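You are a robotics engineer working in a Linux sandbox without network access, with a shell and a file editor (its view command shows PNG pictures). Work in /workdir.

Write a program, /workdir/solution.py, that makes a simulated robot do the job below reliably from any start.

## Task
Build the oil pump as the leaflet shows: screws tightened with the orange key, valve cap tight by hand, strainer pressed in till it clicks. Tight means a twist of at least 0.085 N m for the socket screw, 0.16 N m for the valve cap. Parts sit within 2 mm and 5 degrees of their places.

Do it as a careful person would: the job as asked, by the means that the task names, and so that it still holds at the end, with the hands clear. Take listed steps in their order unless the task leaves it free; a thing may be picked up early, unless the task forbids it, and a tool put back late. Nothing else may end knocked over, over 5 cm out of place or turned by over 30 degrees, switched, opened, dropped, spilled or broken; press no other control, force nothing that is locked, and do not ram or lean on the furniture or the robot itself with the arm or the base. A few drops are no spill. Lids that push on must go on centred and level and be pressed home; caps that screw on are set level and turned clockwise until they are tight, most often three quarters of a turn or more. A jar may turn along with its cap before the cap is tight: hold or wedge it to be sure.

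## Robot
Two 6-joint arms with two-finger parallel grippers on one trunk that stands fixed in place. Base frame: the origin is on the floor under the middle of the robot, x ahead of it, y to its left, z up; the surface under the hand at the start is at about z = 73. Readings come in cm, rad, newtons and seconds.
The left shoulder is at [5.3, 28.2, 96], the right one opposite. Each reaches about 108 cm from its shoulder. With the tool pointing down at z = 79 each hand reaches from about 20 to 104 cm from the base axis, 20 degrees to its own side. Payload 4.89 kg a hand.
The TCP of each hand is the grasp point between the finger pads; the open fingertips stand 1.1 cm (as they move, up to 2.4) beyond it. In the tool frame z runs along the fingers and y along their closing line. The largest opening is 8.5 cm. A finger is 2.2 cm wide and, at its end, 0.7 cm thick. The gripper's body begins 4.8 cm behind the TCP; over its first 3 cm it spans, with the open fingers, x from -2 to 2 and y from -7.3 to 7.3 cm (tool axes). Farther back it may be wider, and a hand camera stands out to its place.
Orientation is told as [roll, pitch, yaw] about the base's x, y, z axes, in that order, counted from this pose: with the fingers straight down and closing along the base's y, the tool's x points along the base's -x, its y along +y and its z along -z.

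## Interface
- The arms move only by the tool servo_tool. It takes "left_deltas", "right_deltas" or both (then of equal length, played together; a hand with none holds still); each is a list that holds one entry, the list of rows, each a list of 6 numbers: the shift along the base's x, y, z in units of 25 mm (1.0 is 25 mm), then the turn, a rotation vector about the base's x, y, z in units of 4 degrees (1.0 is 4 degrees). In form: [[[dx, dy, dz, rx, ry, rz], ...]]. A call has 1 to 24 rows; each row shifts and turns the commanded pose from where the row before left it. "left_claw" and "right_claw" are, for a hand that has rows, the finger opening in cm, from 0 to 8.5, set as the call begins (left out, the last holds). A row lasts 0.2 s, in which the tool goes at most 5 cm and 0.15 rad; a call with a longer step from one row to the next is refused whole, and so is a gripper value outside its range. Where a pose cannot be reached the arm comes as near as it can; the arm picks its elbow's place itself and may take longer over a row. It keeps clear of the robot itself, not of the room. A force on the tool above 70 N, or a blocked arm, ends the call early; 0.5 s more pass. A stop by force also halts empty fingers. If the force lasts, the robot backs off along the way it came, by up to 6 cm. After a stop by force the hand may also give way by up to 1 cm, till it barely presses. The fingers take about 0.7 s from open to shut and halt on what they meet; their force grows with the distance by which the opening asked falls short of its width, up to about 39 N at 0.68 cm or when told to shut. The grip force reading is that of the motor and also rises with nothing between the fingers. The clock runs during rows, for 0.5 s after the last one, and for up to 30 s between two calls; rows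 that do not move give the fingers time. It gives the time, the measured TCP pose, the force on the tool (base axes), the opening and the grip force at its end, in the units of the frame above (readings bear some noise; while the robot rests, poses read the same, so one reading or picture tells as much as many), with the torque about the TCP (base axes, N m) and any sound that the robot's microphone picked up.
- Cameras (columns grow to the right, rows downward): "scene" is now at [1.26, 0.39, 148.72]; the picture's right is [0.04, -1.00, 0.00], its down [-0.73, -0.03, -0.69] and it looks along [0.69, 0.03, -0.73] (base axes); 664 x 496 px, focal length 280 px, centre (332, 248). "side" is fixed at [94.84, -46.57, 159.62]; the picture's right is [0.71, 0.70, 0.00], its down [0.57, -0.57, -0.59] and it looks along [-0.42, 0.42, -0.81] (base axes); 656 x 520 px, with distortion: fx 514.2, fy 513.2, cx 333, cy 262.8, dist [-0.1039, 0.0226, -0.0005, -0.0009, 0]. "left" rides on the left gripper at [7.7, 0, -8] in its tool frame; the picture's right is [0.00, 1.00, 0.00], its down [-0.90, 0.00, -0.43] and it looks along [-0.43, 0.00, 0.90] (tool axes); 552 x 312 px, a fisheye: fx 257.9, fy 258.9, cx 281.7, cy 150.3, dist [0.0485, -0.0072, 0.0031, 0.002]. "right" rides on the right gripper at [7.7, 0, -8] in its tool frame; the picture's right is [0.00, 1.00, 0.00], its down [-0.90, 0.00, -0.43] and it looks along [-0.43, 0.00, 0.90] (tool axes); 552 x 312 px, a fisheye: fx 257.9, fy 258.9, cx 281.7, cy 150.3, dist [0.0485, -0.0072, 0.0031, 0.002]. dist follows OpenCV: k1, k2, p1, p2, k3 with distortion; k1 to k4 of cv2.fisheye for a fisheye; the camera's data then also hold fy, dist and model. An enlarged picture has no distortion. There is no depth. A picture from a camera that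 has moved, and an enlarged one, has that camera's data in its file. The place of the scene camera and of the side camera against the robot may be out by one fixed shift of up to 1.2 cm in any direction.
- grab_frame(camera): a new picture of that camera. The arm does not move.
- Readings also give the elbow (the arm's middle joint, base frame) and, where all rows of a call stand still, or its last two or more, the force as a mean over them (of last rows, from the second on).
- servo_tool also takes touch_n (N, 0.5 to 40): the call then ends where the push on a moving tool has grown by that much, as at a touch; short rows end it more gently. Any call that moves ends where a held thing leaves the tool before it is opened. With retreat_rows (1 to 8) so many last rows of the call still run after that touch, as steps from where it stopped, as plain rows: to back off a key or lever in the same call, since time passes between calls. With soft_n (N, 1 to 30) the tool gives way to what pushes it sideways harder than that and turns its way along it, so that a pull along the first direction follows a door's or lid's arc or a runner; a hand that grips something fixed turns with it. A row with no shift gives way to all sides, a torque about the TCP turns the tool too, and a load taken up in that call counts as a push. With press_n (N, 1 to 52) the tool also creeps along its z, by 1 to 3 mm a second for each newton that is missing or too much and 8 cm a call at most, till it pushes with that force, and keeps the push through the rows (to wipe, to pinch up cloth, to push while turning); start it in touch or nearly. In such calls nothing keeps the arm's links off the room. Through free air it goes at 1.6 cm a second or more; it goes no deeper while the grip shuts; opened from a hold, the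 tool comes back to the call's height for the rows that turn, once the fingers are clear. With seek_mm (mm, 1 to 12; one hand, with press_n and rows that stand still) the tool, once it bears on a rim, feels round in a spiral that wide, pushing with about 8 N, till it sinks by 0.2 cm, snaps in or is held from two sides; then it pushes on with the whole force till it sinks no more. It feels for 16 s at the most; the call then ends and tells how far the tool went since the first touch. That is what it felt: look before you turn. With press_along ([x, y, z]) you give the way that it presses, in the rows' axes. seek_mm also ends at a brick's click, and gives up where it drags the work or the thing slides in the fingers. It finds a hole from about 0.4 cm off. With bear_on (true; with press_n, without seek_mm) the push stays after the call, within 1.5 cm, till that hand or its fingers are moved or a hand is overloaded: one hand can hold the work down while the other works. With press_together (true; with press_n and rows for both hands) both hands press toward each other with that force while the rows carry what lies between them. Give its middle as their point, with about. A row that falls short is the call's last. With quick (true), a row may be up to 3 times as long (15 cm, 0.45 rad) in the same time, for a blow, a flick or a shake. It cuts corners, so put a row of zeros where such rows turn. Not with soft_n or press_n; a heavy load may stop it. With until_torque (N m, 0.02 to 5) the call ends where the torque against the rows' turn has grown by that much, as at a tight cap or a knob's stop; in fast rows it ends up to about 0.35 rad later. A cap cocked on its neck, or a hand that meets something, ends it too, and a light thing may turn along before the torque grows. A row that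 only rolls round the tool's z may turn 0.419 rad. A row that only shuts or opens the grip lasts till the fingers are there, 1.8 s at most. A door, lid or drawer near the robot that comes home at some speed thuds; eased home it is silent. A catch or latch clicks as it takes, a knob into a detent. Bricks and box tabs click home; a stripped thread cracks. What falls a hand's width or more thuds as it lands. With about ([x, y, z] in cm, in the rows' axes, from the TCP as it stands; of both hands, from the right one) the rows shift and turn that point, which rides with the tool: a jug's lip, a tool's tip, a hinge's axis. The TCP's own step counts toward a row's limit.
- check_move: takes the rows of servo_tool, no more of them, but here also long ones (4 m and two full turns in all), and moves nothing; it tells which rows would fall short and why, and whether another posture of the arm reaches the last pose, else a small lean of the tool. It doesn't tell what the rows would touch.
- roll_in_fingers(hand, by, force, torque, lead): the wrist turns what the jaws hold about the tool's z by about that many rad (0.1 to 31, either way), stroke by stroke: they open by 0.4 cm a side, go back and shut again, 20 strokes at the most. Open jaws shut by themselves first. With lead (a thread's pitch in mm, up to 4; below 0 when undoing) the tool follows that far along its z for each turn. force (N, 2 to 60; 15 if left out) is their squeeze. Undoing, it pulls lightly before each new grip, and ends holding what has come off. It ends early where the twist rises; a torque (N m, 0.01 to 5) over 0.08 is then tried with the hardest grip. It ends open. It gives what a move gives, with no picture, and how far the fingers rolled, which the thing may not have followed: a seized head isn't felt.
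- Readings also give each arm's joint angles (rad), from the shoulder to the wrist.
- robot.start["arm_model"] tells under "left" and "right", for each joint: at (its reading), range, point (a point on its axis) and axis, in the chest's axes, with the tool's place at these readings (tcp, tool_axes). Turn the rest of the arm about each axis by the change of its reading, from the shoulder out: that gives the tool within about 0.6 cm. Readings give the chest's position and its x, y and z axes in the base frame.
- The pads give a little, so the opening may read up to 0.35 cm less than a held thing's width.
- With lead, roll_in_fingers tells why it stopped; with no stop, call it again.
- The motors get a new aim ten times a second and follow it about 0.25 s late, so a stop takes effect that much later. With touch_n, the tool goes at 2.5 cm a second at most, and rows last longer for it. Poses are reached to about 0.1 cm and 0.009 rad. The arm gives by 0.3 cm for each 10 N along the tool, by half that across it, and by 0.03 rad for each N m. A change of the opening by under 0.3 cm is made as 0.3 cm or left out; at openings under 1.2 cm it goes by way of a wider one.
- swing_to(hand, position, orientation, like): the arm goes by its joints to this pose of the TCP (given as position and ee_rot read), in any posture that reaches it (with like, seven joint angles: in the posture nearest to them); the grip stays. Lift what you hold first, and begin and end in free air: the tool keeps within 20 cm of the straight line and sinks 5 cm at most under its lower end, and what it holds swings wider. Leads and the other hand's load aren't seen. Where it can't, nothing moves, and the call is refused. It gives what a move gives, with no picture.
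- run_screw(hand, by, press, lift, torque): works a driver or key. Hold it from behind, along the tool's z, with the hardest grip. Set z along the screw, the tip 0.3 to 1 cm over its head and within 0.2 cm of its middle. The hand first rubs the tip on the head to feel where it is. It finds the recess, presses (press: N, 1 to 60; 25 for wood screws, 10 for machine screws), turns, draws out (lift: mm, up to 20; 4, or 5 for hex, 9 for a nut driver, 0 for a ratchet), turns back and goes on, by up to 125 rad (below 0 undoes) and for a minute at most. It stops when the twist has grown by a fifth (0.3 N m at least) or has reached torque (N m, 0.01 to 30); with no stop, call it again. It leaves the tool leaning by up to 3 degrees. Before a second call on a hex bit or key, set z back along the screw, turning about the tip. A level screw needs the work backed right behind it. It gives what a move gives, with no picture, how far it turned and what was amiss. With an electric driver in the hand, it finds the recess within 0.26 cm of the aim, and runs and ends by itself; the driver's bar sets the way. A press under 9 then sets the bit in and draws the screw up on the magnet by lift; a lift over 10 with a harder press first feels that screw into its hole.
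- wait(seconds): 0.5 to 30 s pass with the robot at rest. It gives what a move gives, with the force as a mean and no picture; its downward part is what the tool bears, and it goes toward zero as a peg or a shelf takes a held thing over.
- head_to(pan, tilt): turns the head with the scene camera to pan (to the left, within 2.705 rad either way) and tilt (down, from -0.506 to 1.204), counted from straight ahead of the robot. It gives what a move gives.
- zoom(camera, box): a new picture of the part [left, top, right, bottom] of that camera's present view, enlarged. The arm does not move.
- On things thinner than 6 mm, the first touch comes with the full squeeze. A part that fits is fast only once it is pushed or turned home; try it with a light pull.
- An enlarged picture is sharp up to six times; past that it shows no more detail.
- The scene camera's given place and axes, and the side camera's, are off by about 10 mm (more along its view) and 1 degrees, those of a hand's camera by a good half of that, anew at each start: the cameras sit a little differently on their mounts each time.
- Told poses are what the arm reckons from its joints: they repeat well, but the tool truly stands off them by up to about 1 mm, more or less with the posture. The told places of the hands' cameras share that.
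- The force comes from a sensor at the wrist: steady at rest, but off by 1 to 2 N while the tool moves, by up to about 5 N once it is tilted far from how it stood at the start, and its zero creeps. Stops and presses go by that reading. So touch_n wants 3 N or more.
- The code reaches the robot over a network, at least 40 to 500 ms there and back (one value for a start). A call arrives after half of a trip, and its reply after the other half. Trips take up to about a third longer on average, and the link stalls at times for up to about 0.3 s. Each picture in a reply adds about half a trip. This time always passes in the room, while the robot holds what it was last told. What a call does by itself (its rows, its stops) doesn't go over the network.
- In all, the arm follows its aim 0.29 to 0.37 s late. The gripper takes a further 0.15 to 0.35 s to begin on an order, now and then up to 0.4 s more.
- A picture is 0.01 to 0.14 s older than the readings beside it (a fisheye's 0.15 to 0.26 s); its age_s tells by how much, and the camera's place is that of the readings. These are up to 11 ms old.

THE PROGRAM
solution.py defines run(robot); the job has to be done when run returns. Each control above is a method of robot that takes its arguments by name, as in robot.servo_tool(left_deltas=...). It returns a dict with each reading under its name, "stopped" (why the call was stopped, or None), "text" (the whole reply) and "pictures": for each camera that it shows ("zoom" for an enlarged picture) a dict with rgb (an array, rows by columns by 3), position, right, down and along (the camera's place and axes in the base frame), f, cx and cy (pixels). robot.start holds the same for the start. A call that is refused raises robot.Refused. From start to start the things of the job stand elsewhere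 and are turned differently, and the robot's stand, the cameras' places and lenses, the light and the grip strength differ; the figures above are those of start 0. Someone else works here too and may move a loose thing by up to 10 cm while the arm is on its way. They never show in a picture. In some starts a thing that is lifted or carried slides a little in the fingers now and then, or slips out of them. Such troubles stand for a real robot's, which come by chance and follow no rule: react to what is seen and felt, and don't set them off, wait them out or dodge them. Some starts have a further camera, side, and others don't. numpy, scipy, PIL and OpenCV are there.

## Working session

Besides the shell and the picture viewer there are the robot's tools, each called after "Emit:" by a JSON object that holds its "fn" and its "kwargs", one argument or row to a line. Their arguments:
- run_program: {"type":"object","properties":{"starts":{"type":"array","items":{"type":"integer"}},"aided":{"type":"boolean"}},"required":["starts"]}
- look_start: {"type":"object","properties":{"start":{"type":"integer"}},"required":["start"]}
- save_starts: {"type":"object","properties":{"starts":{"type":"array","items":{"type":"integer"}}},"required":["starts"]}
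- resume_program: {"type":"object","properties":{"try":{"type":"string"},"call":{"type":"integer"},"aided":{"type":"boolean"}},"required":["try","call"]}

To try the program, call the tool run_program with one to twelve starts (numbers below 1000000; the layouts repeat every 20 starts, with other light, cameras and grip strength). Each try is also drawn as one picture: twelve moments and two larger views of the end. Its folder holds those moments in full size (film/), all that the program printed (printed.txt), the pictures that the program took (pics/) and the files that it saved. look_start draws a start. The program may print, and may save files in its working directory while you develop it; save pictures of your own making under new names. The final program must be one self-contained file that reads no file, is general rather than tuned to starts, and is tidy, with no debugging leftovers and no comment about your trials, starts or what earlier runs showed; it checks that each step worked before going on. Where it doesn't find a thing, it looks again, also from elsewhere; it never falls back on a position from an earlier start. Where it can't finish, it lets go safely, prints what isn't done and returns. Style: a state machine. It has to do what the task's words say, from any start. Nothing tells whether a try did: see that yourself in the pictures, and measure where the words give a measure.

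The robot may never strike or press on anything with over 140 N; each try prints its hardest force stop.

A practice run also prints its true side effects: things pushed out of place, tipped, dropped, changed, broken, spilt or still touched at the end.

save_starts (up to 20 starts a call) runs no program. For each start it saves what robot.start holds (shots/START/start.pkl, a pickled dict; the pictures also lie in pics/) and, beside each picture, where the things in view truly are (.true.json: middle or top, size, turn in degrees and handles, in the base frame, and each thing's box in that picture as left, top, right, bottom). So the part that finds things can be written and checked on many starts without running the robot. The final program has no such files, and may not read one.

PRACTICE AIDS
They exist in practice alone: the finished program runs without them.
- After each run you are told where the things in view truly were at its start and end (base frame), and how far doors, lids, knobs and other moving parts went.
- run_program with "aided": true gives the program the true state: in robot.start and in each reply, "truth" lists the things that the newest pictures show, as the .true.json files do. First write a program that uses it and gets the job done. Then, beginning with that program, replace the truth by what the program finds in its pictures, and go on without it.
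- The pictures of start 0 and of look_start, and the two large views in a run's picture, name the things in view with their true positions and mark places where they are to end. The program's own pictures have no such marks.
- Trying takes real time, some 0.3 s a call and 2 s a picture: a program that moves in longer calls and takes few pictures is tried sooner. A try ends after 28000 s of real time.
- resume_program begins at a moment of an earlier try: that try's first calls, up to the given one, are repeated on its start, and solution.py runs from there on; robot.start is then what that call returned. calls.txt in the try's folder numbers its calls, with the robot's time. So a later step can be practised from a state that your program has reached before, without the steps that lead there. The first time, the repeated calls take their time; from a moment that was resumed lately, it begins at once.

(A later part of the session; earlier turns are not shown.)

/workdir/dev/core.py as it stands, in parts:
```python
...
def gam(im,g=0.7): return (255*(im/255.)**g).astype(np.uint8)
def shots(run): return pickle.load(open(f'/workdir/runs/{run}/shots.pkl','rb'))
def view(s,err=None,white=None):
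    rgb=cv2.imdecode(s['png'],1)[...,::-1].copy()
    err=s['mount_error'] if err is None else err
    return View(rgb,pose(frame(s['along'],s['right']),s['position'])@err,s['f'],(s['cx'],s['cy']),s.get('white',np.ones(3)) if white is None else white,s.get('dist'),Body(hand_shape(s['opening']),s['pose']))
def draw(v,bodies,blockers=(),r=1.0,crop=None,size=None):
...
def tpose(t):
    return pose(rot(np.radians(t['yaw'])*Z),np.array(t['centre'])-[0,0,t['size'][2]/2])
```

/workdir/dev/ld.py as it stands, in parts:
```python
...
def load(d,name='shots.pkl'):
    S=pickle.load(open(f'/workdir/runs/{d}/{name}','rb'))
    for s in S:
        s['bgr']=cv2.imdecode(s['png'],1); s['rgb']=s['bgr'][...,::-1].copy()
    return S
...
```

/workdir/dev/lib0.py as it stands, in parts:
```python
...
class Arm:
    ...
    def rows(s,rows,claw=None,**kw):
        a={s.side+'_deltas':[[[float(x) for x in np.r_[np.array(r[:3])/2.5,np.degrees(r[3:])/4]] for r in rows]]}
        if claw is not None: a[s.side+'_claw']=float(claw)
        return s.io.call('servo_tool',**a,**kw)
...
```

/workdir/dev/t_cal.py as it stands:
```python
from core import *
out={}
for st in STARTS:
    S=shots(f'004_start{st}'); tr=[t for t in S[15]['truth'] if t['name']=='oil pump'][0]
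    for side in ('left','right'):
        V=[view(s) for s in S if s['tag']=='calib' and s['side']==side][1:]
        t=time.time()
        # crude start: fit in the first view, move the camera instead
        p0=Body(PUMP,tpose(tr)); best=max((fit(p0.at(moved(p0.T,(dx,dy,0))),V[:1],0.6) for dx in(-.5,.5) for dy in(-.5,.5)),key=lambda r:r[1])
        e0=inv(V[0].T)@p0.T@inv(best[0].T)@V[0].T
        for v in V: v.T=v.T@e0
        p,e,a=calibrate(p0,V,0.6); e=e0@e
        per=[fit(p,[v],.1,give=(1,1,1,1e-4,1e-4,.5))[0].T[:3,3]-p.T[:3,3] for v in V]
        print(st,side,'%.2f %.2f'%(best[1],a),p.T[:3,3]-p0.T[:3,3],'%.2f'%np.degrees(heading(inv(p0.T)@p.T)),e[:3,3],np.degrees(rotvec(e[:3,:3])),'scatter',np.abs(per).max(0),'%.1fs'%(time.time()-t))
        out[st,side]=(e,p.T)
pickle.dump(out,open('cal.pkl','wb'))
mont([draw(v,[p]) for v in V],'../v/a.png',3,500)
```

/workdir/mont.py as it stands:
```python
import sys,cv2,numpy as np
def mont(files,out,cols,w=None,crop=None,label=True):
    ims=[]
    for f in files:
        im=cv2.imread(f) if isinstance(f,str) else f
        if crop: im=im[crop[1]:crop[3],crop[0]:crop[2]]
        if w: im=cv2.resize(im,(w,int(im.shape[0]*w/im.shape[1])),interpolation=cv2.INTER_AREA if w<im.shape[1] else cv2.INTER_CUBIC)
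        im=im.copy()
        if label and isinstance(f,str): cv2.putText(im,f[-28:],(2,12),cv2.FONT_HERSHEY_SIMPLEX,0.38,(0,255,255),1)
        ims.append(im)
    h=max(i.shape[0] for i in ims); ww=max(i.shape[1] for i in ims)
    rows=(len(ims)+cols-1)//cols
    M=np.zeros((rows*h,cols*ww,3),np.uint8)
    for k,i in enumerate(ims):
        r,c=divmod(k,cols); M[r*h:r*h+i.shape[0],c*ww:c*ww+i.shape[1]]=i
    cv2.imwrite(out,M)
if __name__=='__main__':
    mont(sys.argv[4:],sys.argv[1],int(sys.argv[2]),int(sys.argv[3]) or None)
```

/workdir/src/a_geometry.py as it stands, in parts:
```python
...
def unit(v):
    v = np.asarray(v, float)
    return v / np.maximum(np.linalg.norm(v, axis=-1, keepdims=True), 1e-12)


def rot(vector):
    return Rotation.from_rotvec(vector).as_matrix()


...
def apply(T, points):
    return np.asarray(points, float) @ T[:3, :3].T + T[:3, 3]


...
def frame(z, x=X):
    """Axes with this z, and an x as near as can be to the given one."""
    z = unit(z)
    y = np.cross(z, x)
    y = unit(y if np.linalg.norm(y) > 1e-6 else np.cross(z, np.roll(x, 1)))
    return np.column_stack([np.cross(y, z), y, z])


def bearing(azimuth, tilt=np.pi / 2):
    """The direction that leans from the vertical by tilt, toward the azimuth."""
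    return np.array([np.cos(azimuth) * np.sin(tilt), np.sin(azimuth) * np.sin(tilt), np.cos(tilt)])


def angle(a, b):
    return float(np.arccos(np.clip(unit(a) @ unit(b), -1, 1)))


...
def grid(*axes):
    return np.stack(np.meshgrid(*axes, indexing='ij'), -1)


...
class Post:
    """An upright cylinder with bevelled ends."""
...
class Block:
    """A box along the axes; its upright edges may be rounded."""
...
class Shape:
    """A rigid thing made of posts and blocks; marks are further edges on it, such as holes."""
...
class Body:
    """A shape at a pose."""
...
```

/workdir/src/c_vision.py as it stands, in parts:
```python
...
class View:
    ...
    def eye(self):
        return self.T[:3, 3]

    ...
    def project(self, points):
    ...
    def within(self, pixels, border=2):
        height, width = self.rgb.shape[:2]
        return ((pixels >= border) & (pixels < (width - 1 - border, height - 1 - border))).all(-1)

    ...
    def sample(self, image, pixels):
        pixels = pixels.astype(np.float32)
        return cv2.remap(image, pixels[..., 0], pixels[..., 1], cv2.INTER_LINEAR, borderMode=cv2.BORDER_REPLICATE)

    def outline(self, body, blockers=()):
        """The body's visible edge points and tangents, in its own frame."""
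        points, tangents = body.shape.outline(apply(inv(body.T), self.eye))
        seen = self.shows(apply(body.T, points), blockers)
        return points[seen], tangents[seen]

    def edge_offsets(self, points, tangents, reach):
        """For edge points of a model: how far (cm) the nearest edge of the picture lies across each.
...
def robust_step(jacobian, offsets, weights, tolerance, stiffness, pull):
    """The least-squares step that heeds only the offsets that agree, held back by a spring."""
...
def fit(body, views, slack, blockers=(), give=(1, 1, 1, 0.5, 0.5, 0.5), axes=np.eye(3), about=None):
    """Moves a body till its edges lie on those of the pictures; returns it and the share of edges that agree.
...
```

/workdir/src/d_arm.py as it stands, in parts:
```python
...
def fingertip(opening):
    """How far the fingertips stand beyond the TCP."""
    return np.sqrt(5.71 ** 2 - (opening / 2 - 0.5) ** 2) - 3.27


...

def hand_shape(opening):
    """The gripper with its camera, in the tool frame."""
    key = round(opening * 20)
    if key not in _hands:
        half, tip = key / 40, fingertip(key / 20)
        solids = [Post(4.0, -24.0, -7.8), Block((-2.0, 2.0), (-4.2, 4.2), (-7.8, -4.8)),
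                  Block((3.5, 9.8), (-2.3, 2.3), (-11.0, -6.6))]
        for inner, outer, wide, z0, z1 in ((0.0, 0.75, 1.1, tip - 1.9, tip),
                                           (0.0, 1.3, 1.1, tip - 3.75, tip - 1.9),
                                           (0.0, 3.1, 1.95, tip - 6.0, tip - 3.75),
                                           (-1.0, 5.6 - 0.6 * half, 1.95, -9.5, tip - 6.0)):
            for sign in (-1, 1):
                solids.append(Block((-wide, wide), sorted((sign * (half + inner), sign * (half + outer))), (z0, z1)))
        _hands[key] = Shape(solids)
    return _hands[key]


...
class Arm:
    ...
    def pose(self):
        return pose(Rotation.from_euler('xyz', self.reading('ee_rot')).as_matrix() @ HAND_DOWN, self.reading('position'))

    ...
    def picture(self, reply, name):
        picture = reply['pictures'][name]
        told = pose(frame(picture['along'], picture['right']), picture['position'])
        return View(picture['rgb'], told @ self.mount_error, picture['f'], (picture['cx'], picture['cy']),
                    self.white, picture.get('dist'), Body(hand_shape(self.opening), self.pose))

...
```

View /workdir/v/a.png

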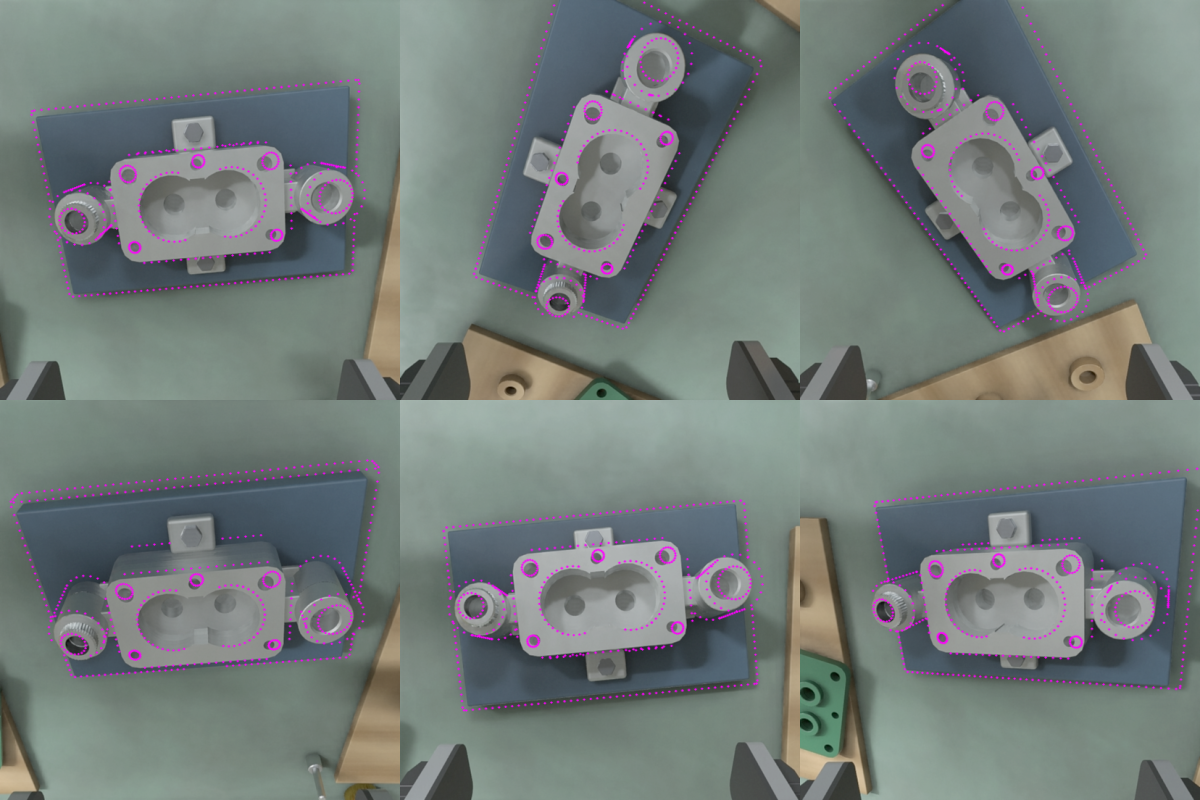

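```bash
cd /workdir; python3 - <<'E'
import re
s=open('src/d_arm.py').read()
s=s.replace('''def hand_shape(opening):
    """The gripper with its camera, in the tool frame."""
    key = round(opening * 20)
    if key not in _hands:
        half, tip = key / 40, fingertip(key / 20)
        solids = [Post(4.0, -24.0, -7.8), Block((-2.0, 2.0), (-4.2, 4.2), (-7.8, -4.8)),
                  Block((3.5, 9.8), (-2.3, 2.3), (-11.0, -6.6))]
''','''def hand_shape(opening, camera=True):
    """The gripper, with or without its camera, in the tool frame."""
    key = round(opening * 20), camera
    if key not in _hands:
        half, tip = key[0] / 40, fingertip(key[0] / 20)
        solids = [Post(4.0, -24.0, -7.8), Block((-2.0, 2.0), (-4.2, 4.2), (-7.8, -4.8))]
        solids += [Block((3.5, 9.8), (-2.3, 2.3), (-11.0, -6.6))] * camera
''').replace("Body(hand_shape(self.opening), self.pose))","Body(hand_shape(self.opening, False), self.pose))")
open('src/d_arm.py','w').write(s)
s=open('dev/core.py').read().replace("hand_shape(s['opening'])","hand_shape(s['opening'],False)")
open('dev/core.py','w').write(s)
E
cd dev; python3 t_cal.py
```

```text
0 left 0.85 0.78 [0.072 0.03  0.142] -0.45 [0.408 0.398 1.381] [ 0.238 -0.602  0.869] scatter [0.017 0.006 0.053] 0.4s
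0 right 0.70 0.71 [-0.059 -0.046 -0.077] 0.00 [-0.026  0.006 -0.379] [ 0.488  0.068 -0.302] scatter [0.015 0.011 0.048] 0.5s
1 left 0.84 0.70 [-0.034  0.018  0.212] 0.04 [-0.133  0.425  1.156] [ 0.21   0.428 -0.544] scatter [0.032 0.09  0.093] 0.4s
1 right 0.86 0.75 [-0.075  0.033  0.075] 0.01 [-0.272 -0.187  0.744] [ 0.375  0.223 -0.165] scatter [0.009 0.024 0.03 ] 0.4s
2 left 0.83 0.70 [-0.007  0.034  0.001] 0.47 [-0.623  0.927  0.438] [-0.024 -0.092  0.435] scatter [0.039 0.034 0.049] 0.3s
2 right 0.84 0.74 [ 0.095  0.048 -0.017] 0.25 [ 0.272 -0.17   0.765] [ 0.523 -0.163  0.724] scatter [0.052 0.016 0.045] 0.3s
3 left 0.84 0.74 [0.009 0.009 0.055] -0.42 [ 0.419 -0.542  0.507] [ 0.282 -0.163  0.259] scatter [0.031 0.022 0.065] 0.4s
3 right 0.86 0.72 [-0.056  0.025 -0.016] -0.81 [0.053 0.31  0.7  ] [ 0.491 -0.418  0.147] scatter [0.038 0.036 0.056] 0.4s
4 left 0.83 0.75 [0.009 0.015 0.048] 0.71 [-0.21  -0.138  1.078] [ 0.615  0.323 -0.466] scatter [0.026 0.024 0.041] 0.4s
4 right 0.86 0.79 [0.056 0.094 0.053] 0.27 [ 0.488 -0.287  1.221] [0.391 0.533 0.287] scatter [0.012 0.018 0.037] 0.4s
6 left 0.68 0.74 [0.1   0.021 0.138] 0.03 [ 0.039  0.171 -1.221] [-0.297  0.205  0.299] scatter [0.033 0.015 0.033] 0.3s
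6 right 0.88 0.76 [-0.032  0.079 -0.092] 0.51 [ 0.749 -0.317  1.114] [ 0.363  0.303 -0.287] scatter [0.038 0.015 0.03 ] 0.4s
7 left 0.81 0.71 [0.005 0.048 0.075] 0.23 [ 0.045  0.213 -0.963] [-0.265  0.198  0.212] scatter [0.042 0.022 0.069] 0.4s
7 right 0.87 0.77 [-0.003  0.052 -0.114] 0.57 [-0.34   0.053 -1.142] [-0.567 -0.276 -0.073] scatter [0.022 0.022 0.033] 0.5s
9 left 0.82 0.77 [0.001 0.012 0.112] -0.49 [-0.324  0.533  0.825] [ 0.217 -0.014  0.331] scatter [0.019 0.016 0.026] 0.4s
9 right 0.83 0.77 [ 0.008 -0.064 -0.017] 0.03 [0.124 0.239 1.286] [ 0.845  0.262 -0.246] scatter [0.005 0.011 0.031] 0.4s
12 left 0.86 0.78 [-0.008 -0.063  0.048] -0.24 [0.444 0.565 0.755] [ 0.045 -0.025 -0.479] scatter [0.009 0.004 0.03 ] 0.4s
12 right 0.85 0.74 [ 0.03  -0.087 -0.007] -0.52 [-0.487  0.018 -0.048] [0.094 0.025 0.953] scatter [0.015 0.037 0.039] 0.3s
13 left 0.76 0.66 [-0.027 -0.018  0.114] 0.02 [ 0.045  0.392 -0.624] [ 0.21  -0.117 -0.501] scatter [0.045 0.02  0.091] 0.4s
13 right 0.86 0.74 [-0.169  0.06  -0.081] 0.09 [-0.085 -0.161  0.491] [-0.369  0.683 -0.721] scatter [0.013 0.02  0.043] 0.4s
16 left 0.86 0.79 [ 0.048 -0.041  0.083] -0.00 [0.28  0.103 1.248] [ 0.431  0.508 -0.666] scatter [0.025 0.009 0.032] 0.4s
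16 right 0.83 0.73 [-0.03   0.028  0.016] -0.04 [-0.036  0.15   0.338] [ 0.853  0.198 -0.745] scatter [0.025 0.026 0.081] 0.4s
17 left 0.73 0.78 [ 0.01  -0.031  0.026] -0.09 [ 0.149 -0.194  0.442] [ 0.18  -0.116  0.494] scatter [0.013 0.009 0.022] 0.5s
17 right 0.27 0.20 [ 0.091 -0.11  -0.267] 0.28 [-1.444  1.26   1.145] [1.565 4.262 0.224] scatter [0.04  0.04  0.194] 0.4s
```

```bash
cd /workdir/dev; sed -i 's/for dx in(-.5,.5) for dy in(-.5,.5))/for dx in(-.8,0,.8) for dy in(-.8,0,.8))/' t_cal.py; python3 t_cal.py | tail -1
cat > t2.py <<'E'
from core import *
cal=pickle.load(open('cal.pkl','rb'))
SH=dict(long=LONG_GEAR,short=SHORT_GEAR,plunger=PLUNGER,spring=SPRING,strainer=STRAINER,cover=COVER,pin=PIN,screw=SCREW,key=KEY); SH['valve cap']=CAP
def groups(st):
    S=shots(f'004_start{st}'); G={}
    for s in S:
        if 'thing' in s: G.setdefault((s['tag'],tuple(s['thing']['centre'])),[]).append(s)
    return [(k[0],v[0]['thing'],[view(s,cal[st,s['side']][0]) for s in v]) for k,v in G.items()]
def crop(v,c,r,n=250):
    u=v.project(np.array(c)); h=r*v.f/np.linalg.norm(c-v.eye); k=n/(2*h)
    return cv2.warpAffine(gam(v.rgb[...,::-1]),np.array([[k,0,n/2-k*u[0]],[0,k,n/2-k*u[1]]]),(n,n),flags=cv2.INTER_CUBIC)
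if __name__=='__main__':
    want=[(13,'short'),(17,'short'),(1,'short'),(13,'long'),(17,'long'),(4,'plunger'),(4,'spring'),(1,'valve cap'),(3,'valve cap'),(6,'strainer'),(17,'strainer'),(0,'strainer')]
    ims=[]
    for st,n in want:
        for tag,t,V in groups(st):
            if tag==n: ims+=[crop(v,np.array(t['centre']),max(t['size'])*.7,250) for v in V[:2]]
    mont(ims,'../v/a.png',6)
E
python3 t2.py
```

```text
17 right 0.87 0.78 [-0.008  0.037 -0.103] 0.02 [-0.223  0.456  2.135] [-0.108  0.555  0.351] scatter [0.017 0.017 0.028] 0.5s
```

View /workdir/v/a.png

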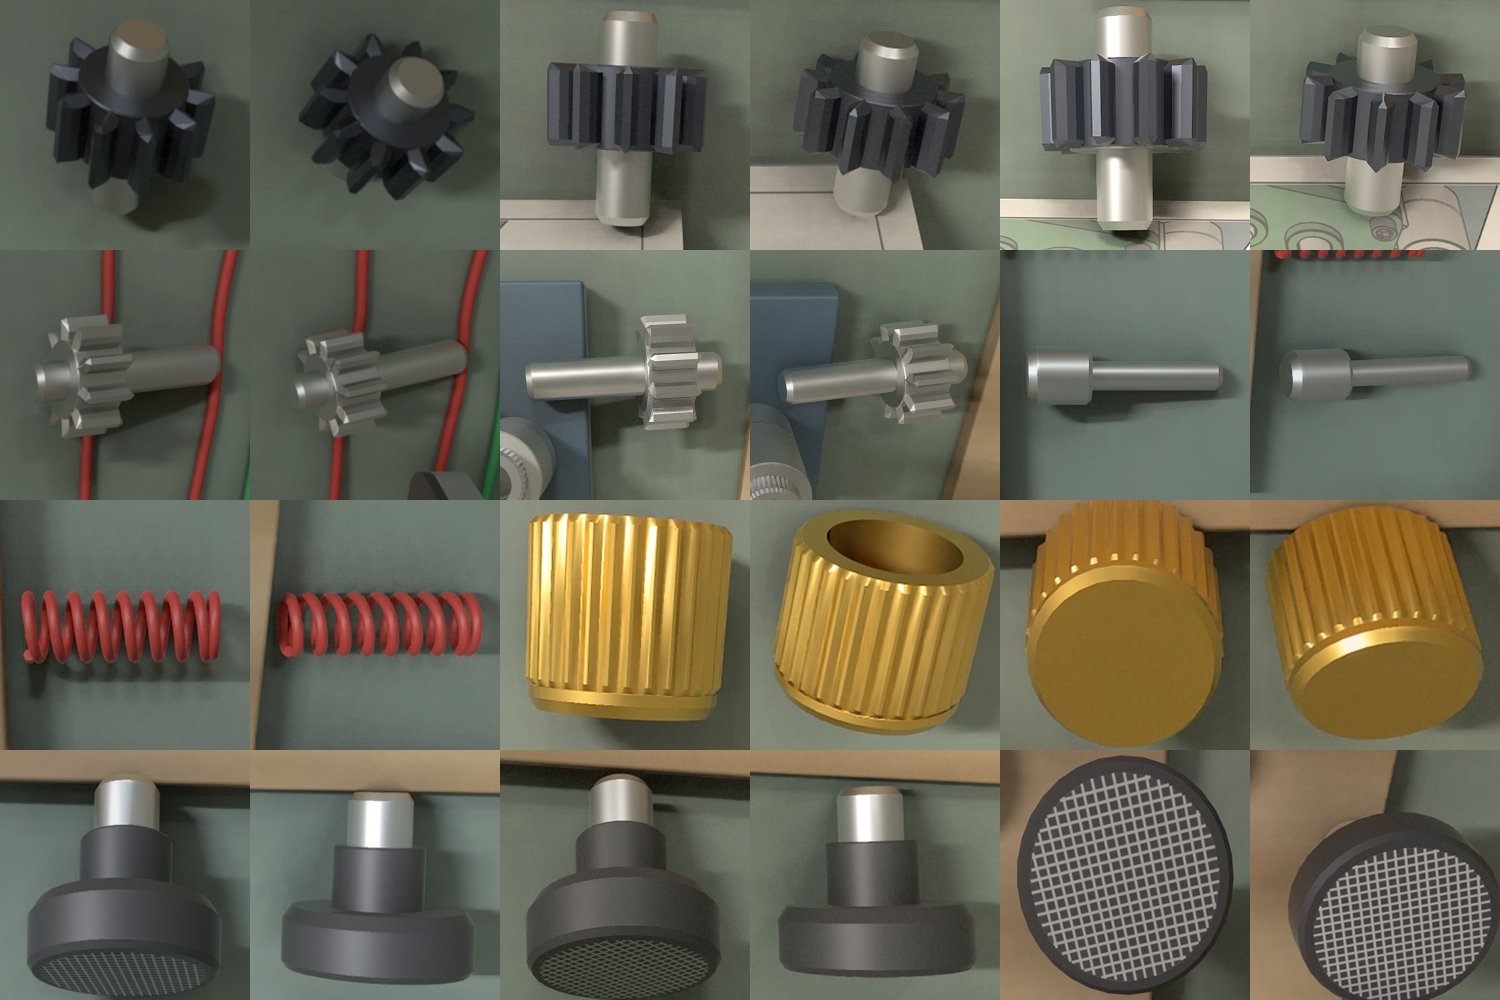

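```bash
cd /workdir/dev; cat > t3.py <<'E'
from t2 import *
def sphere(n):
    i=np.arange(n)+.5; return np.array([bearing(a,t) for a,t in zip(i*2.399963,np.arccos(1-2*i/n))])
out=[]
for st in STARTS:
    for tag,t,V in groups(st):
        sh=SH[tag]; c=np.array(t['centre']); tilt=np.radians(t['tilt'])
        if tag in('cover','key'):
            starts=[rot(np.radians(t['yaw'])*Z)]
            if t['tilt']>4: starts=[rot(tilt*bearing(a))@starts[0] for a in np.arange(6)*np.pi/3]
        elif t['tilt']<2: starts=[np.eye(3)]
        else: starts=[frame(bearing(a,tilt)) for a in np.arange(18)*np.pi/9]
        b,a=max((fit(Body(sh,pose(R,c-R@sh.middle)),V,0.25,give=(.1,.1,.1,.1,.1,.1)) for R in starts),key=lambda r:r[1])
        out.append((st,tag,t,b.T,a))
        if a<0.5 or np.abs(b.middle-c).max()>.25: print(st,tag,t['tilt'],'%.0f %.2f'%(np.degrees(angle(b.axis,Z)),a),b.middle-c)
pickle.dump(out,open('poses.pkl','wb'))
for tag in SH:
    r=[(apply(T,SH[tag].middle)-t['centre'],a) for st,g,t,T,a in out if g==tag]
    print(tag,np.median([x[0] for x in r],0),np.std([x[0] for x in r],0),np.median([x[1] for x in r]).round(2))
E
time python3 t3.py
```

```text
0 long 0 0 0.38 [ 0.138 -0.011 -0.058]
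0 short 125 126 0.45 [ 0.162 -0.009  0.013]
0 plunger 0 0 0.45 [ 0.075 -0.076 -0.034]
0 valve cap 0 1 0.36 [ 0.099 -0.058  0.057]
0 strainer 0 2 0.40 [ 0.07  -0.065  0.094]
0 screw 79 78 0.43 [-0.124 -0.036 -0.084]
0 screw 79 82 0.42 [-0.099 -0.087 -0.14 ]
0 screw 79 79 0.42 [-0.111 -0.069 -0.087]
0 key 0 1 0.40 [-0.005 -0.055 -0.01 ]
1 long 0 0 0.44 [-0.068  0.057  0.12 ]
1 short 84 84 0.31 [ 0.003  0.03  -0.036]
1 plunger 0 0 0.49 [-0.124  0.109  0.096]
1 strainer 0 2 0.30 [-0.005  0.008  0.048]
1 screw 79 78 0.43 [-0.017  0.059 -0.045]
1 screw 79 80 0.48 [-0.072  0.049  0.002]
1 screw 79 79 0.50 [-0.087  0.062  0.055]
1 key 0 1 0.37 [-0.067  0.076  0.127]
2 long 0 0 0.44 [-0.017  0.091 -0.082]
2 short 0 2 0.33 [-0.027  0.082  0.017]
2 plunger 0 0 0.49 [-0.07   0.067  0.026]
2 valve cap 0 1 0.37 [-0.068  0.131 -0.025]
2 strainer 0 2 0.35 [-0.013  0.021  0.035]
2 screw 79 80 0.43 [ 0.078  0.013 -0.047]
2 screw 114 116 0.45 [ 0.056  0.025 -0.05 ]
2 key 0 1 0.44 [0.12  0.065 0.105]
3 short 0 1 0.45 [ 0.044 -0.107 -0.026]
3 valve cap 24 24 0.46 [ 0.008 -0.051 -0.04 ]
3 strainer 0 1 0.40 [ 0.053 -0.048  0.07 ]
3 cover 11 11 0.45 [ 0.078 -0.053 -0.05 ]
3 pin 0 1 0.49 [-0.074 -0.167  0.023]
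3 pin 0 1 0.44 [-0.018 -0.091  0.045]
3 screw 79 79 0.37 [-0.032 -0.072 -0.023]
3 screw 79 84 0.39 [-0.018  0.01  -0.088]
3 screw 79 83 0.36 [-0.071 -0.06  -0.107]
3 key 0 0 0.37 [-0.07  -0.093  0.012]
4 long 0 1 0.36 [-0.027  0.118 -0.075]
4 short 0 0 0.38 [ 0.014 -0.02  -0.005]
4 plunger 96 96 0.27 [0.054 0.019 0.031]
4 spring 90 88 0.32 [ 0.012 -0.001  0.025]
4 valve cap 0 1 0.38 [-0.011  0.101  0.036]
4 strainer 0 0 0.40 [0.007 0.022 0.009]
4 key 0 1 0.35 [0.046 0.069 0.1  ]
6 valve cap 0 1 0.46 [0.097 0.068 0.075]
6 strainer 67 68 0.39 [0.131 0.016 0.066]
6 cover 11 11 0.41 [-0.017  0.155 -0.16 ]
6 pin 0 1 0.48 [ 0.012  0.17  -0.058]
6 pin 0 1 0.46 [-0.003  0.147 -0.084]
6 screw 79 78 0.43 [ 0.014  0.088 -0.104]
6 screw 65 65 0.36 [-0.043  0.088 -0.089]
6 screw 79 77 0.33 [-0.029  0.121 -0.154]
6 key 0 1 0.40 [0.019 0.138 0.09 ]
7 long 0 0 0.42 [-0.053  0.001  0.041]
7 valve cap 0 0 0.45 [-0.03  -0.025 -0.003]
7 strainer 67 67 0.38 [-0.015  0.052 -0.054]
7 screw 79 79 0.49 [-0.026  0.067 -0.173]
7 screw 79 79 0.49 [ 0.004  0.078 -0.11 ]
7 screw 79 82 0.38 [ 0.067  0.086 -0.123]
7 key 0 0 0.38 [0.002 0.102 0.049]
9 short 0 1 0.43 [-0.029  0.005  0.011]
9 valve cap 0 0 0.44 [ 0.015 -0.04   0.026]
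9 strainer 0 2 0.41 [-0.007 -0.009  0.135]
9 screw 123 122 0.40 [ 0.032 -0.134 -0.147]
9 screw 79 78 0.32 [-0.021  0.025 -0.077]
9 key 0 0 0.31 [ 0.042 -0.022  0.038]
12 spring 90 90 0.41 [-0.02  -0.055  0.004]
12 strainer 0 2 0.46 [ 0.012 -0.056  0.025]
12 cover 10 10 0.48 [ 0.024 -0.138 -0.04 ]
12 pin 0 1 0.43 [ 0.002 -0.114 -0.083]
12 screw 79 82 0.37 [ 0.046 -0.073 -0.047]
12 screw 79 80 0.43 [-0.012 -0.111 -0.004]
12 screw 79 77 0.40 [ 0.016 -0.121 -0.036]
12 key 0 0 0.39 [ 0.059 -0.112  0.012]
13 long 107 107 0.38 [-0.061  0.054  0.039]
13 short 125 125 0.43 [-0.022  0.012  0.007]
13 plunger 0 1 0.38 [-0.014  0.046 -0.016]
13 valve cap 0 1 0.37 [ 0.001 -0.001 -0.   ]
13 strainer 0 1 0.31 [ 0.018 -0.006  0.059]
13 screw 79 83 0.39 [-0.142  0.054 -0.097]
13 screw 79 80 0.43 [-0.092  0.037 -0.171]
13 screw 79 79 0.40 [-0.093  0.076 -0.139]
13 key 0 0 0.43 [-0.06   0.189  0.038]
16 long 106 106 0.32 [0.078 0.051 0.059]
16 short 0 0 0.48 [ 0.079  0.056 -0.021]
16 valve cap 0 0 0.45 [0.004 0.019 0.003]
16 strainer 0 1 0.46 [ 0.037 -0.025  0.047]
16 cover 11 10 0.46 [ 0.01   0.067 -0.109]
16 screw 79 83 0.36 [ 0.018  0.042 -0.085]
16 screw 79 80 0.49 [ 0.032 -0.017 -0.113]
16 key 0 1 0.31 [0.012 0.075 0.071]
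17 long 81 81 0.29 [-0.025 -0.042 -0.001]
17 short 90 91 0.48 [-0.065  0.008 -0.   ]
17 valve cap 0 0 0.50 [ 0.007 -0.051 -0.132]
17 strainer 63 64 0.40 [ 0.064 -0.05  -0.07 ]
17 pin 90 93 0.37 [ 0.006  0.021 -0.019]
17 screw 79 79 0.48 [ 0.035  0.019 -0.16 ]
17 key 0 1 0.44 [0.028 0.018 0.032]
long [-0.011  0.02   0.005] [0.059 0.054 0.064] 0.43
short [ 0.018  0.006 -0.003] [0.065 0.056 0.02 ] 0.45
plunger [0.006 0.009 0.008] [0.068 0.056 0.046] 0.51
spring [-0.002 -0.017 -0.011] [0.067 0.065 0.043] 0.65
strainer [ 0.015 -0.008  0.047] [0.042 0.036 0.055] 0.4
cover [ 0.017  0.032 -0.086] [0.066 0.085 0.082] 0.57
pin [-0.001  0.043 -0.062] [0.065 0.102 0.059] 0.53
screw [-0.016  0.025 -0.089] [0.061 0.067 0.061] 0.43
key [0.016 0.067 0.044] [0.054 0.088 0.041] 0.39
valve cap [ 0.002 -0.013  0.001] [0.05  0.068 0.057] 0.45
real	0m46.480s
user	0m44.878s
sys	0m0.755s
```

```bash
cd /workdir/dev; cat > t4.py <<'E'
from t2 import *
P=pickle.load(open('poses.pkl','rb')); rows={}
k=0
for st in STARTS:
    for tag,t,V in groups(st):
        T=P[k][3]; k+=1
        if tag in('cover','key'): continue
        b=Body(SH[tag],T)
        for v in V:
            p,tg=v.outline(b)
            if not len(p): continue
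            o,w,ac=v.edge_offsets(apply(T,p),tg@T[:3,:3].T,0.12); ac=ac@T[:3,:3]
            r=np.hypot(p[:,0],p[:,1]); rad=unit(p*[1,1,0])
            for i in range(len(p)):
                key=(tag,'flank',round(r[i],2),round(p[i,2]//1.0)) if abs(tg[i,2])>.5 else (tag,'rim',round(r[i],2),round(p[i,2],2))
                rows.setdefault(key,[]).append((ac[i]@rad[i],ac[i,2],o[i],w[i]))
for key in sorted(rows):
    a=np.array(rows[key]); s=robust_step(a[:,:2],a[:,2],a[:,3],0.02,np.eye(2)*50,np.zeros(2))
    res=a[:,2]-a[:,:2]@s
    print(key[0],key[1],'r',key[2],'z',key[3],len(a),'dr,dz',s,'ok %.2f'%np.mean(a[:,3]*(np.abs(res)<.04)))
E
python3 t4.py
cat > t5.py <<'E'
from t2 import *
P=pickle.load(open('poses.pkl','rb')); k=0; ims=[]
for st in STARTS:
    for tag,t,V in groups(st):
        T=P[k][3]; k+=1
        if (st,tag) in((4,'cover'),(17,'cover'),(4,'key')): ims+=[draw(v,[Body(SH[tag],T)],r=.7,crop=1.0,size=400) for v in V[:2]]
        if (st,tag) in((9,'screw'),(17,'pin')): ims+=[draw(v,[Body(SH[tag],T)],r=.5,crop=1.3,size=400) for v in V[1:2]]
mont(ims[:12],'../v/a.png',4)
E
python3 t5.py
```

```text
long flank r 0.6 z 0 105 dr,dz [-0.  0.] ok 0.27
long flank r 0.6 z 2 138 dr,dz [0.001 0.   ] ok 0.67
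long flank r 0.6 z 3 419 dr,dz [0.002 0.   ] ok 0.64
long flank r 0.6 z 4 432 dr,dz [ 0.001 -0.   ] ok 0.74
long flank r 0.6 z 5 432 dr,dz [0.001 0.   ] ok 0.73
long flank r 0.6 z 6 108 dr,dz [-0.001 -0.   ] ok 0.69
long rim r 0.48 z 0.0 166 dr,dz [-0.001 -0.005] ok 0.37
long rim r 0.48 z 6.4 784 dr,dz [0.001 0.013] ok 0.56
long rim r 0.6 z 0.12 160 dr,dz [-0.027  0.018] ok 0.29
long rim r 0.6 z 1.0 83 dr,dz [0.001 0.002] ok 0.33
long rim r 0.6 z 2.6 414 dr,dz [-0.002  0.005] ok 0.55
long rim r 0.6 z 6.28 933 dr,dz [ 0.001 -0.025] ok 0.57
long rim r 1.12 z 1.0 155 dr,dz [ 0.01  -0.005] ok 0.47
long rim r 1.12 z 2.6 981 dr,dz [0.023 0.001] ok 0.56
pin flank r 0.4 z 0 882 dr,dz [-0.009 -0.   ] ok 0.84
pin flank r 0.4 z 1 980 dr,dz [-0.01 -0.  ] ok 0.88
pin flank r 0.4 z 2 294 dr,dz [-0.01 -0.  ] ok 0.89
pin rim r 0.28 z 0.0 45 dr,dz [ 0.021 -0.004] ok 0.56
pin rim r 0.28 z 2.4 1281 dr,dz [0.015 0.022] ok 0.61
pin rim r 0.4 z 0.12 972 dr,dz [-0.008 -0.017] ok 0.66
pin rim r 0.4 z 2.28 1842 dr,dz [-0.006 -0.016] ok 0.72
plunger flank r 0.3 z 1 248 dr,dz [ 0.001 -0.   ] ok 0.77
plunger flank r 0.3 z 2 400 dr,dz [-0.001  0.   ] ok 0.74
plunger flank r 0.3 z 3 350 dr,dz [-0. -0.] ok 0.80
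plunger flank r 0.3 z 4 150 dr,dz [-0.  0.] ok 0.77
plunger flank r 0.6 z 0 400 dr,dz [-0.001 -0.   ] ok 0.65
plunger flank r 0.6 z 1 100 dr,dz [-0.003  0.   ] ok 0.67
plunger rim r 0.24 z 4.4 551 dr,dz [-0.003  0.023] ok 0.57
plunger rim r 0.3 z 1.4 280 dr,dz [-0.001  0.005] ok 0.66
plunger rim r 0.3 z 4.34 557 dr,dz [ 0.001 -0.019] ok 0.64
plunger rim r 0.5 z 0.0 75 dr,dz [-0.011 -0.002] ok 0.53
plunger rim r 0.5 z 1.4 745 dr,dz [0.029 0.009] ok 0.61
plunger rim r 0.6 z 0.1 499 dr,dz [-0.007  0.006] ok 0.61
plunger rim r 0.6 z 1.3 901 dr,dz [-0.005  0.002] ok 0.65
screw flank r 0.29 z 0 3013 dr,dz [-0.004  0.   ] ok 0.62
screw flank r 0.29 z 1 664 dr,dz [-0.007 -0.   ] ok 0.47
screw flank r 0.5 z 1 1728 dr,dz [-0.008  0.   ] ok 0.66
screw rim r 0.21 z 0.0 1438 dr,dz [-0.01  0.  ] ok 0.59
screw rim r 0.29 z 0.08 1814 dr,dz [-0.005 -0.001] ok 0.31
screw rim r 0.29 z 1.3 739 dr,dz [0.01  0.001] ok 0.59
screw rim r 0.46 z 1.9 3611 dr,dz [-0.006 -0.003] ok 0.66
screw rim r 0.5 z 1.3 3241 dr,dz [-0.012 -0.003] ok 0.58
screw rim r 0.5 z 1.86 3157 dr,dz [-0.01   0.007] ok 0.59
short flank r 0.6 z 0 166 dr,dz [-0.001 -0.   ] ok 0.65
short flank r 0.6 z 2 108 dr,dz [-0.002  0.   ] ok 0.75
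short flank r 0.6 z 3 339 dr,dz [ 0.001 -0.   ] ok 0.84
short flank r 0.6 z 4 49 dr,dz [0.002 0.   ] ok 0.79
short rim r 0.48 z 0.0 266 dr,dz [ 0.002 -0.005] ok 0.48
short rim r 0.48 z 4.2 662 dr,dz [0.003 0.018] ok 0.59
short rim r 0.6 z 0.12 272 dr,dz [0.003 0.005] ok 0.55
short rim r 0.6 z 1.0 190 dr,dz [-0.011 -0.   ] ok 0.50
short rim r 0.6 z 2.6 345 dr,dz [-0.004  0.003] ok 0.56
short rim r 0.6 z 4.08 848 dr,dz [ 0.001 -0.009] ok 0.69
short rim r 1.12 z 1.0 352 dr,dz [ 0.02  -0.003] ok 0.56
short rim r 1.12 z 2.6 803 dr,dz [ 0.019 -0.002] ok 0.56
spring flank r 0.53 z 0 468 dr,dz [0.007 0.   ] ok 0.84
spring flank r 0.53 z 1 520 dr,dz [0.006 0.   ] ok 0.84
spring flank r 0.53 z 2 468 dr,dz [ 0.005 -0.   ] ok 0.81
spring flank r 0.53 z 3 104 dr,dz [0.005 0.   ] ok 0.86
spring rim r 0.53 z 0.0 550 dr,dz [0.003 0.019] ok 0.69
spring rim r 0.53 z 3.2 1068 dr,dz [-0.002 -0.01 ] ok 0.73
strainer flank r 0.7 z 0 72 dr,dz [ 0.006 -0.   ] ok 0.62
strainer flank r 0.7 z 1 12 dr,dz [0.006 0.   ] ok 0.64
strainer flank r 1.0 z 1 72 dr,dz [-0.003  0.   ] ok 0.70
strainer flank r 1.0 z 2 37 dr,dz [-0.005 -0.   ] ok 0.71
strainer flank r 2.1 z 2 54 dr,dz [-0.003 -0.   ] ok 0.63
strainer flank r 2.1 z 3 216 dr,dz [-0.004 -0.   ] ok 0.77
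strainer rim r 0.58 z 0.0 110 dr,dz [-0.031 -0.01 ] ok 0.65
strainer rim r 0.7 z 0.12 160 dr,dz [0.016 0.033] ok 0.56
strainer rim r 0.7 z 1.2 74 dr,dz [-0.011 -0.005] ok 0.82
strainer rim r 1.0 z 1.2 177 dr,dz [-0.016 -0.017] ok 0.63
strainer rim r 1.0 z 2.6 93 dr,dz [ 0.005 -0.009] ok 0.63
strainer rim r 1.9 z 2.6 337 dr,dz [-0.009 -0.011] ok 0.51
strainer rim r 1.9 z 4.0 1806 dr,dz [-0.003  0.013] ok 0.35
strainer rim r 2.1 z 2.8 806 dr,dz [0.001 0.024] ok 0.60
strainer rim r 2.1 z 3.8 1911 dr,dz [-0.002  0.004] ok 0.60
valve cap flank r 1.5 z 0 270 dr,dz [-0.002 -0.   ] ok 0.89
valve cap flank r 1.5 z 1 324 dr,dz [-0.001  0.   ] ok 0.93
valve cap flank r 1.5 z 2 108 dr,dz [-0.006 -0.   ] ok 0.82
valve cap rim r 1.35 z 2.6 1471 dr,dz [ 0.    -0.001] ok 0.56
valve cap rim r 1.5 z 0.0 704 dr,dz [-0.008  0.006] ok 0.57
valve cap rim r 1.5 z 2.45 1614 dr,dz [-0.014 -0.014] ok 0.55
```

View /workdir/v/a.png

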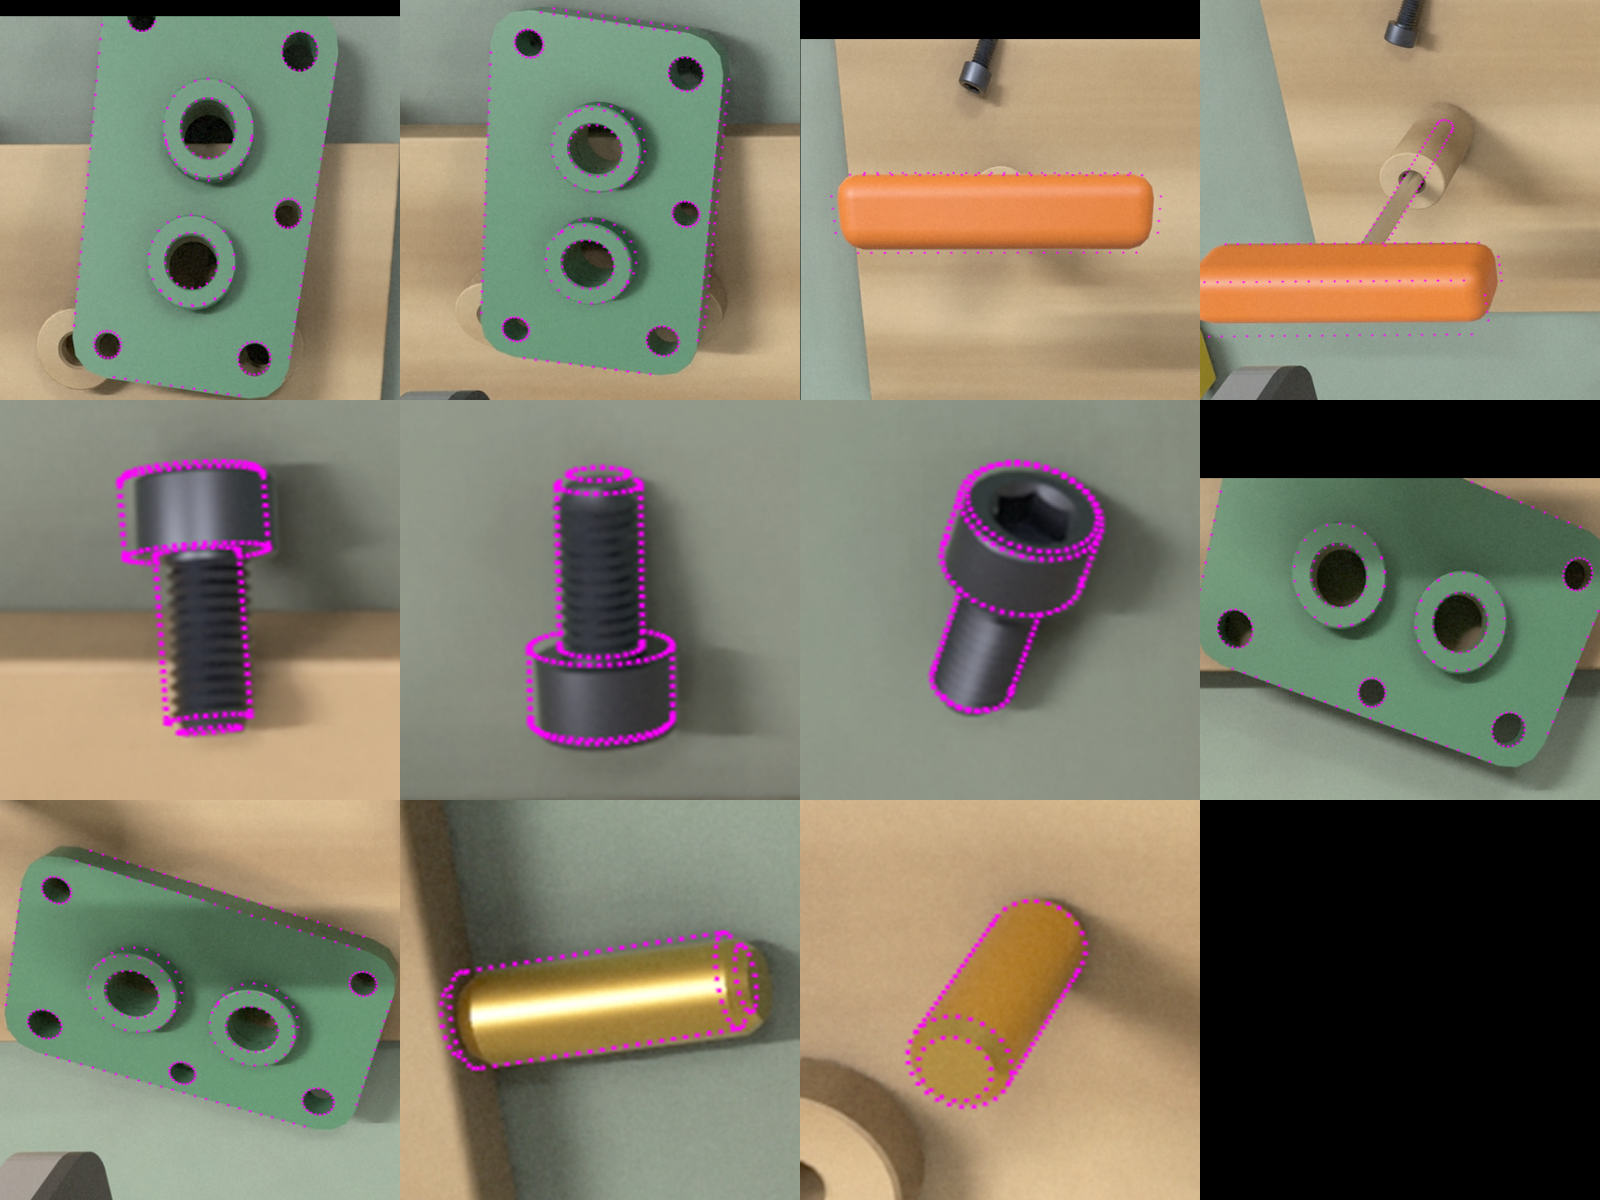

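```bash
cd /workdir/dev; cat > t6.py <<'E'
from t2 import *
def ortho(v,T,z,half=16,k=16):
    g=grid(np.arange(-half,half,1/k),np.arange(-half,half,1/k),[z])[:,:,0]
    pts=apply(T,g[::-1,:].transpose(1,0,2)[::-1,::-1] if 0 else np.stack([g[...,1],-g[...,0],g[...,2]],-1))
    px=v.project(pts); im=v.sample(v.rgb,px).astype(float); im[~v.within(px)]=np.nan
    return im
out=[]
for side,name in (('left','gear parts'),('right','cover parts')):
  for z in (1.9,):
    ims=[]
    for st in STARTS:
        S=shots(f'004_start{st}'); tr=[t for s in S if s['truth'] for t in s['truth'] if name in t['name']][0]
        V=[view(s,cal[st,side][0]) for s in S if s['tag']=='survey' and s['side']==side][1:3]
        T=tpose(tr); T[2,3]=73
        b,a=fit(Body(Shape([Block((-12.5,12.5),(-12,12),(0,.9))],step=.5),T),V,.4,give=(1,1,.1,1e-4,1e-4,.1))
        print(st,side,'%.2f'%a,b.T[:3,3]-T[:3,3],tr['yaw'],end=' | ')
        for v in V:
            im=ortho(v,b.T,z if side=='left' else 1.7,14,25); ims.append(im/np.nanmedian(im[200:500,200:500])*140)
    m=np.nan_to_num(np.nanmedian(np.array(ims,np.float32),0)).clip(0,255).astype(np.uint8)[...,::-1].copy()
    for i in range(-12,13,2):
        cv2.putText(m,str(i),(350+25*i-6,12),0,.35,(0,0,255)); cv2.putText(m,str(i),(0,350-25*i+4),0,.35,(0,0,255))
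        for j in range(-12,13,2): cv2.circle(m,(350+25*i,350-25*j),1,(0,0,255),-1)
    out.append(m)
mont(out,'../v/a.png',2)
E
python3 t6.py 2>/dev/null
```

```text
0 left 0.92 [-0.067  0.041 -0.022] -94.0 | 1 left 0.96 [-0.081  0.101  0.015] -90.0 | 2 left 0.87 [-0.021  0.118 -0.093] -87.0 | 3 left 0.88 [-0.162 -0.031 -0.037] -89.0 | 4 left 0.88 [-0.041 -0.068 -0.084] -89.0 | 6 left 0.96 [0.055 0.144 0.008] -91.0 | 7 left 0.87 [-0.136 -0.035 -0.044] -91.0 | 9 left 0.90 [-0.044  0.083 -0.041] -98.0 | 12 left 0.89 [-0.017 -0.09  -0.07 ] -90.0 | 13 left 0.93 [-0.075  0.057 -0.033] -94.0 | 16 left 0.95 [-0.026  0.041 -0.075] -94.0 | 17 left 0.97 [-0.09   0.062 -0.077] -93.0 | 0 right 0.91 [-0.114  0.045 -0.108] -90.0 | 1 right 0.91 [-0.117  0.19  -0.008] -90.0 | 2 right 0.86 [ 0.041  0.113 -0.097] -89.0 | 3 right 0.89 [-0.028 -0.069 -0.137] -87.0 | 4 right 0.90 [-0.032 -0.039 -0.095] -90.0 | 6 right 0.89 [-0.095  0.168 -0.174] -90.0 | 7 right 0.85 [-0.022  0.031 -0.204] -86.0 | 9 right 0.93 [-0.082  0.007 -0.104] -90.0 | 12 right 0.90 [-0.028 -0.138 -0.121] -90.0 | 13 right 0.63 [-0.127  0.127  0.062] -90.0 | 16 right 0.95 [-0.109  0.029 -0.093] -90.0 | 17 right 0.79 [ 0.002  0.044 -0.198] -90.0 | 
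```

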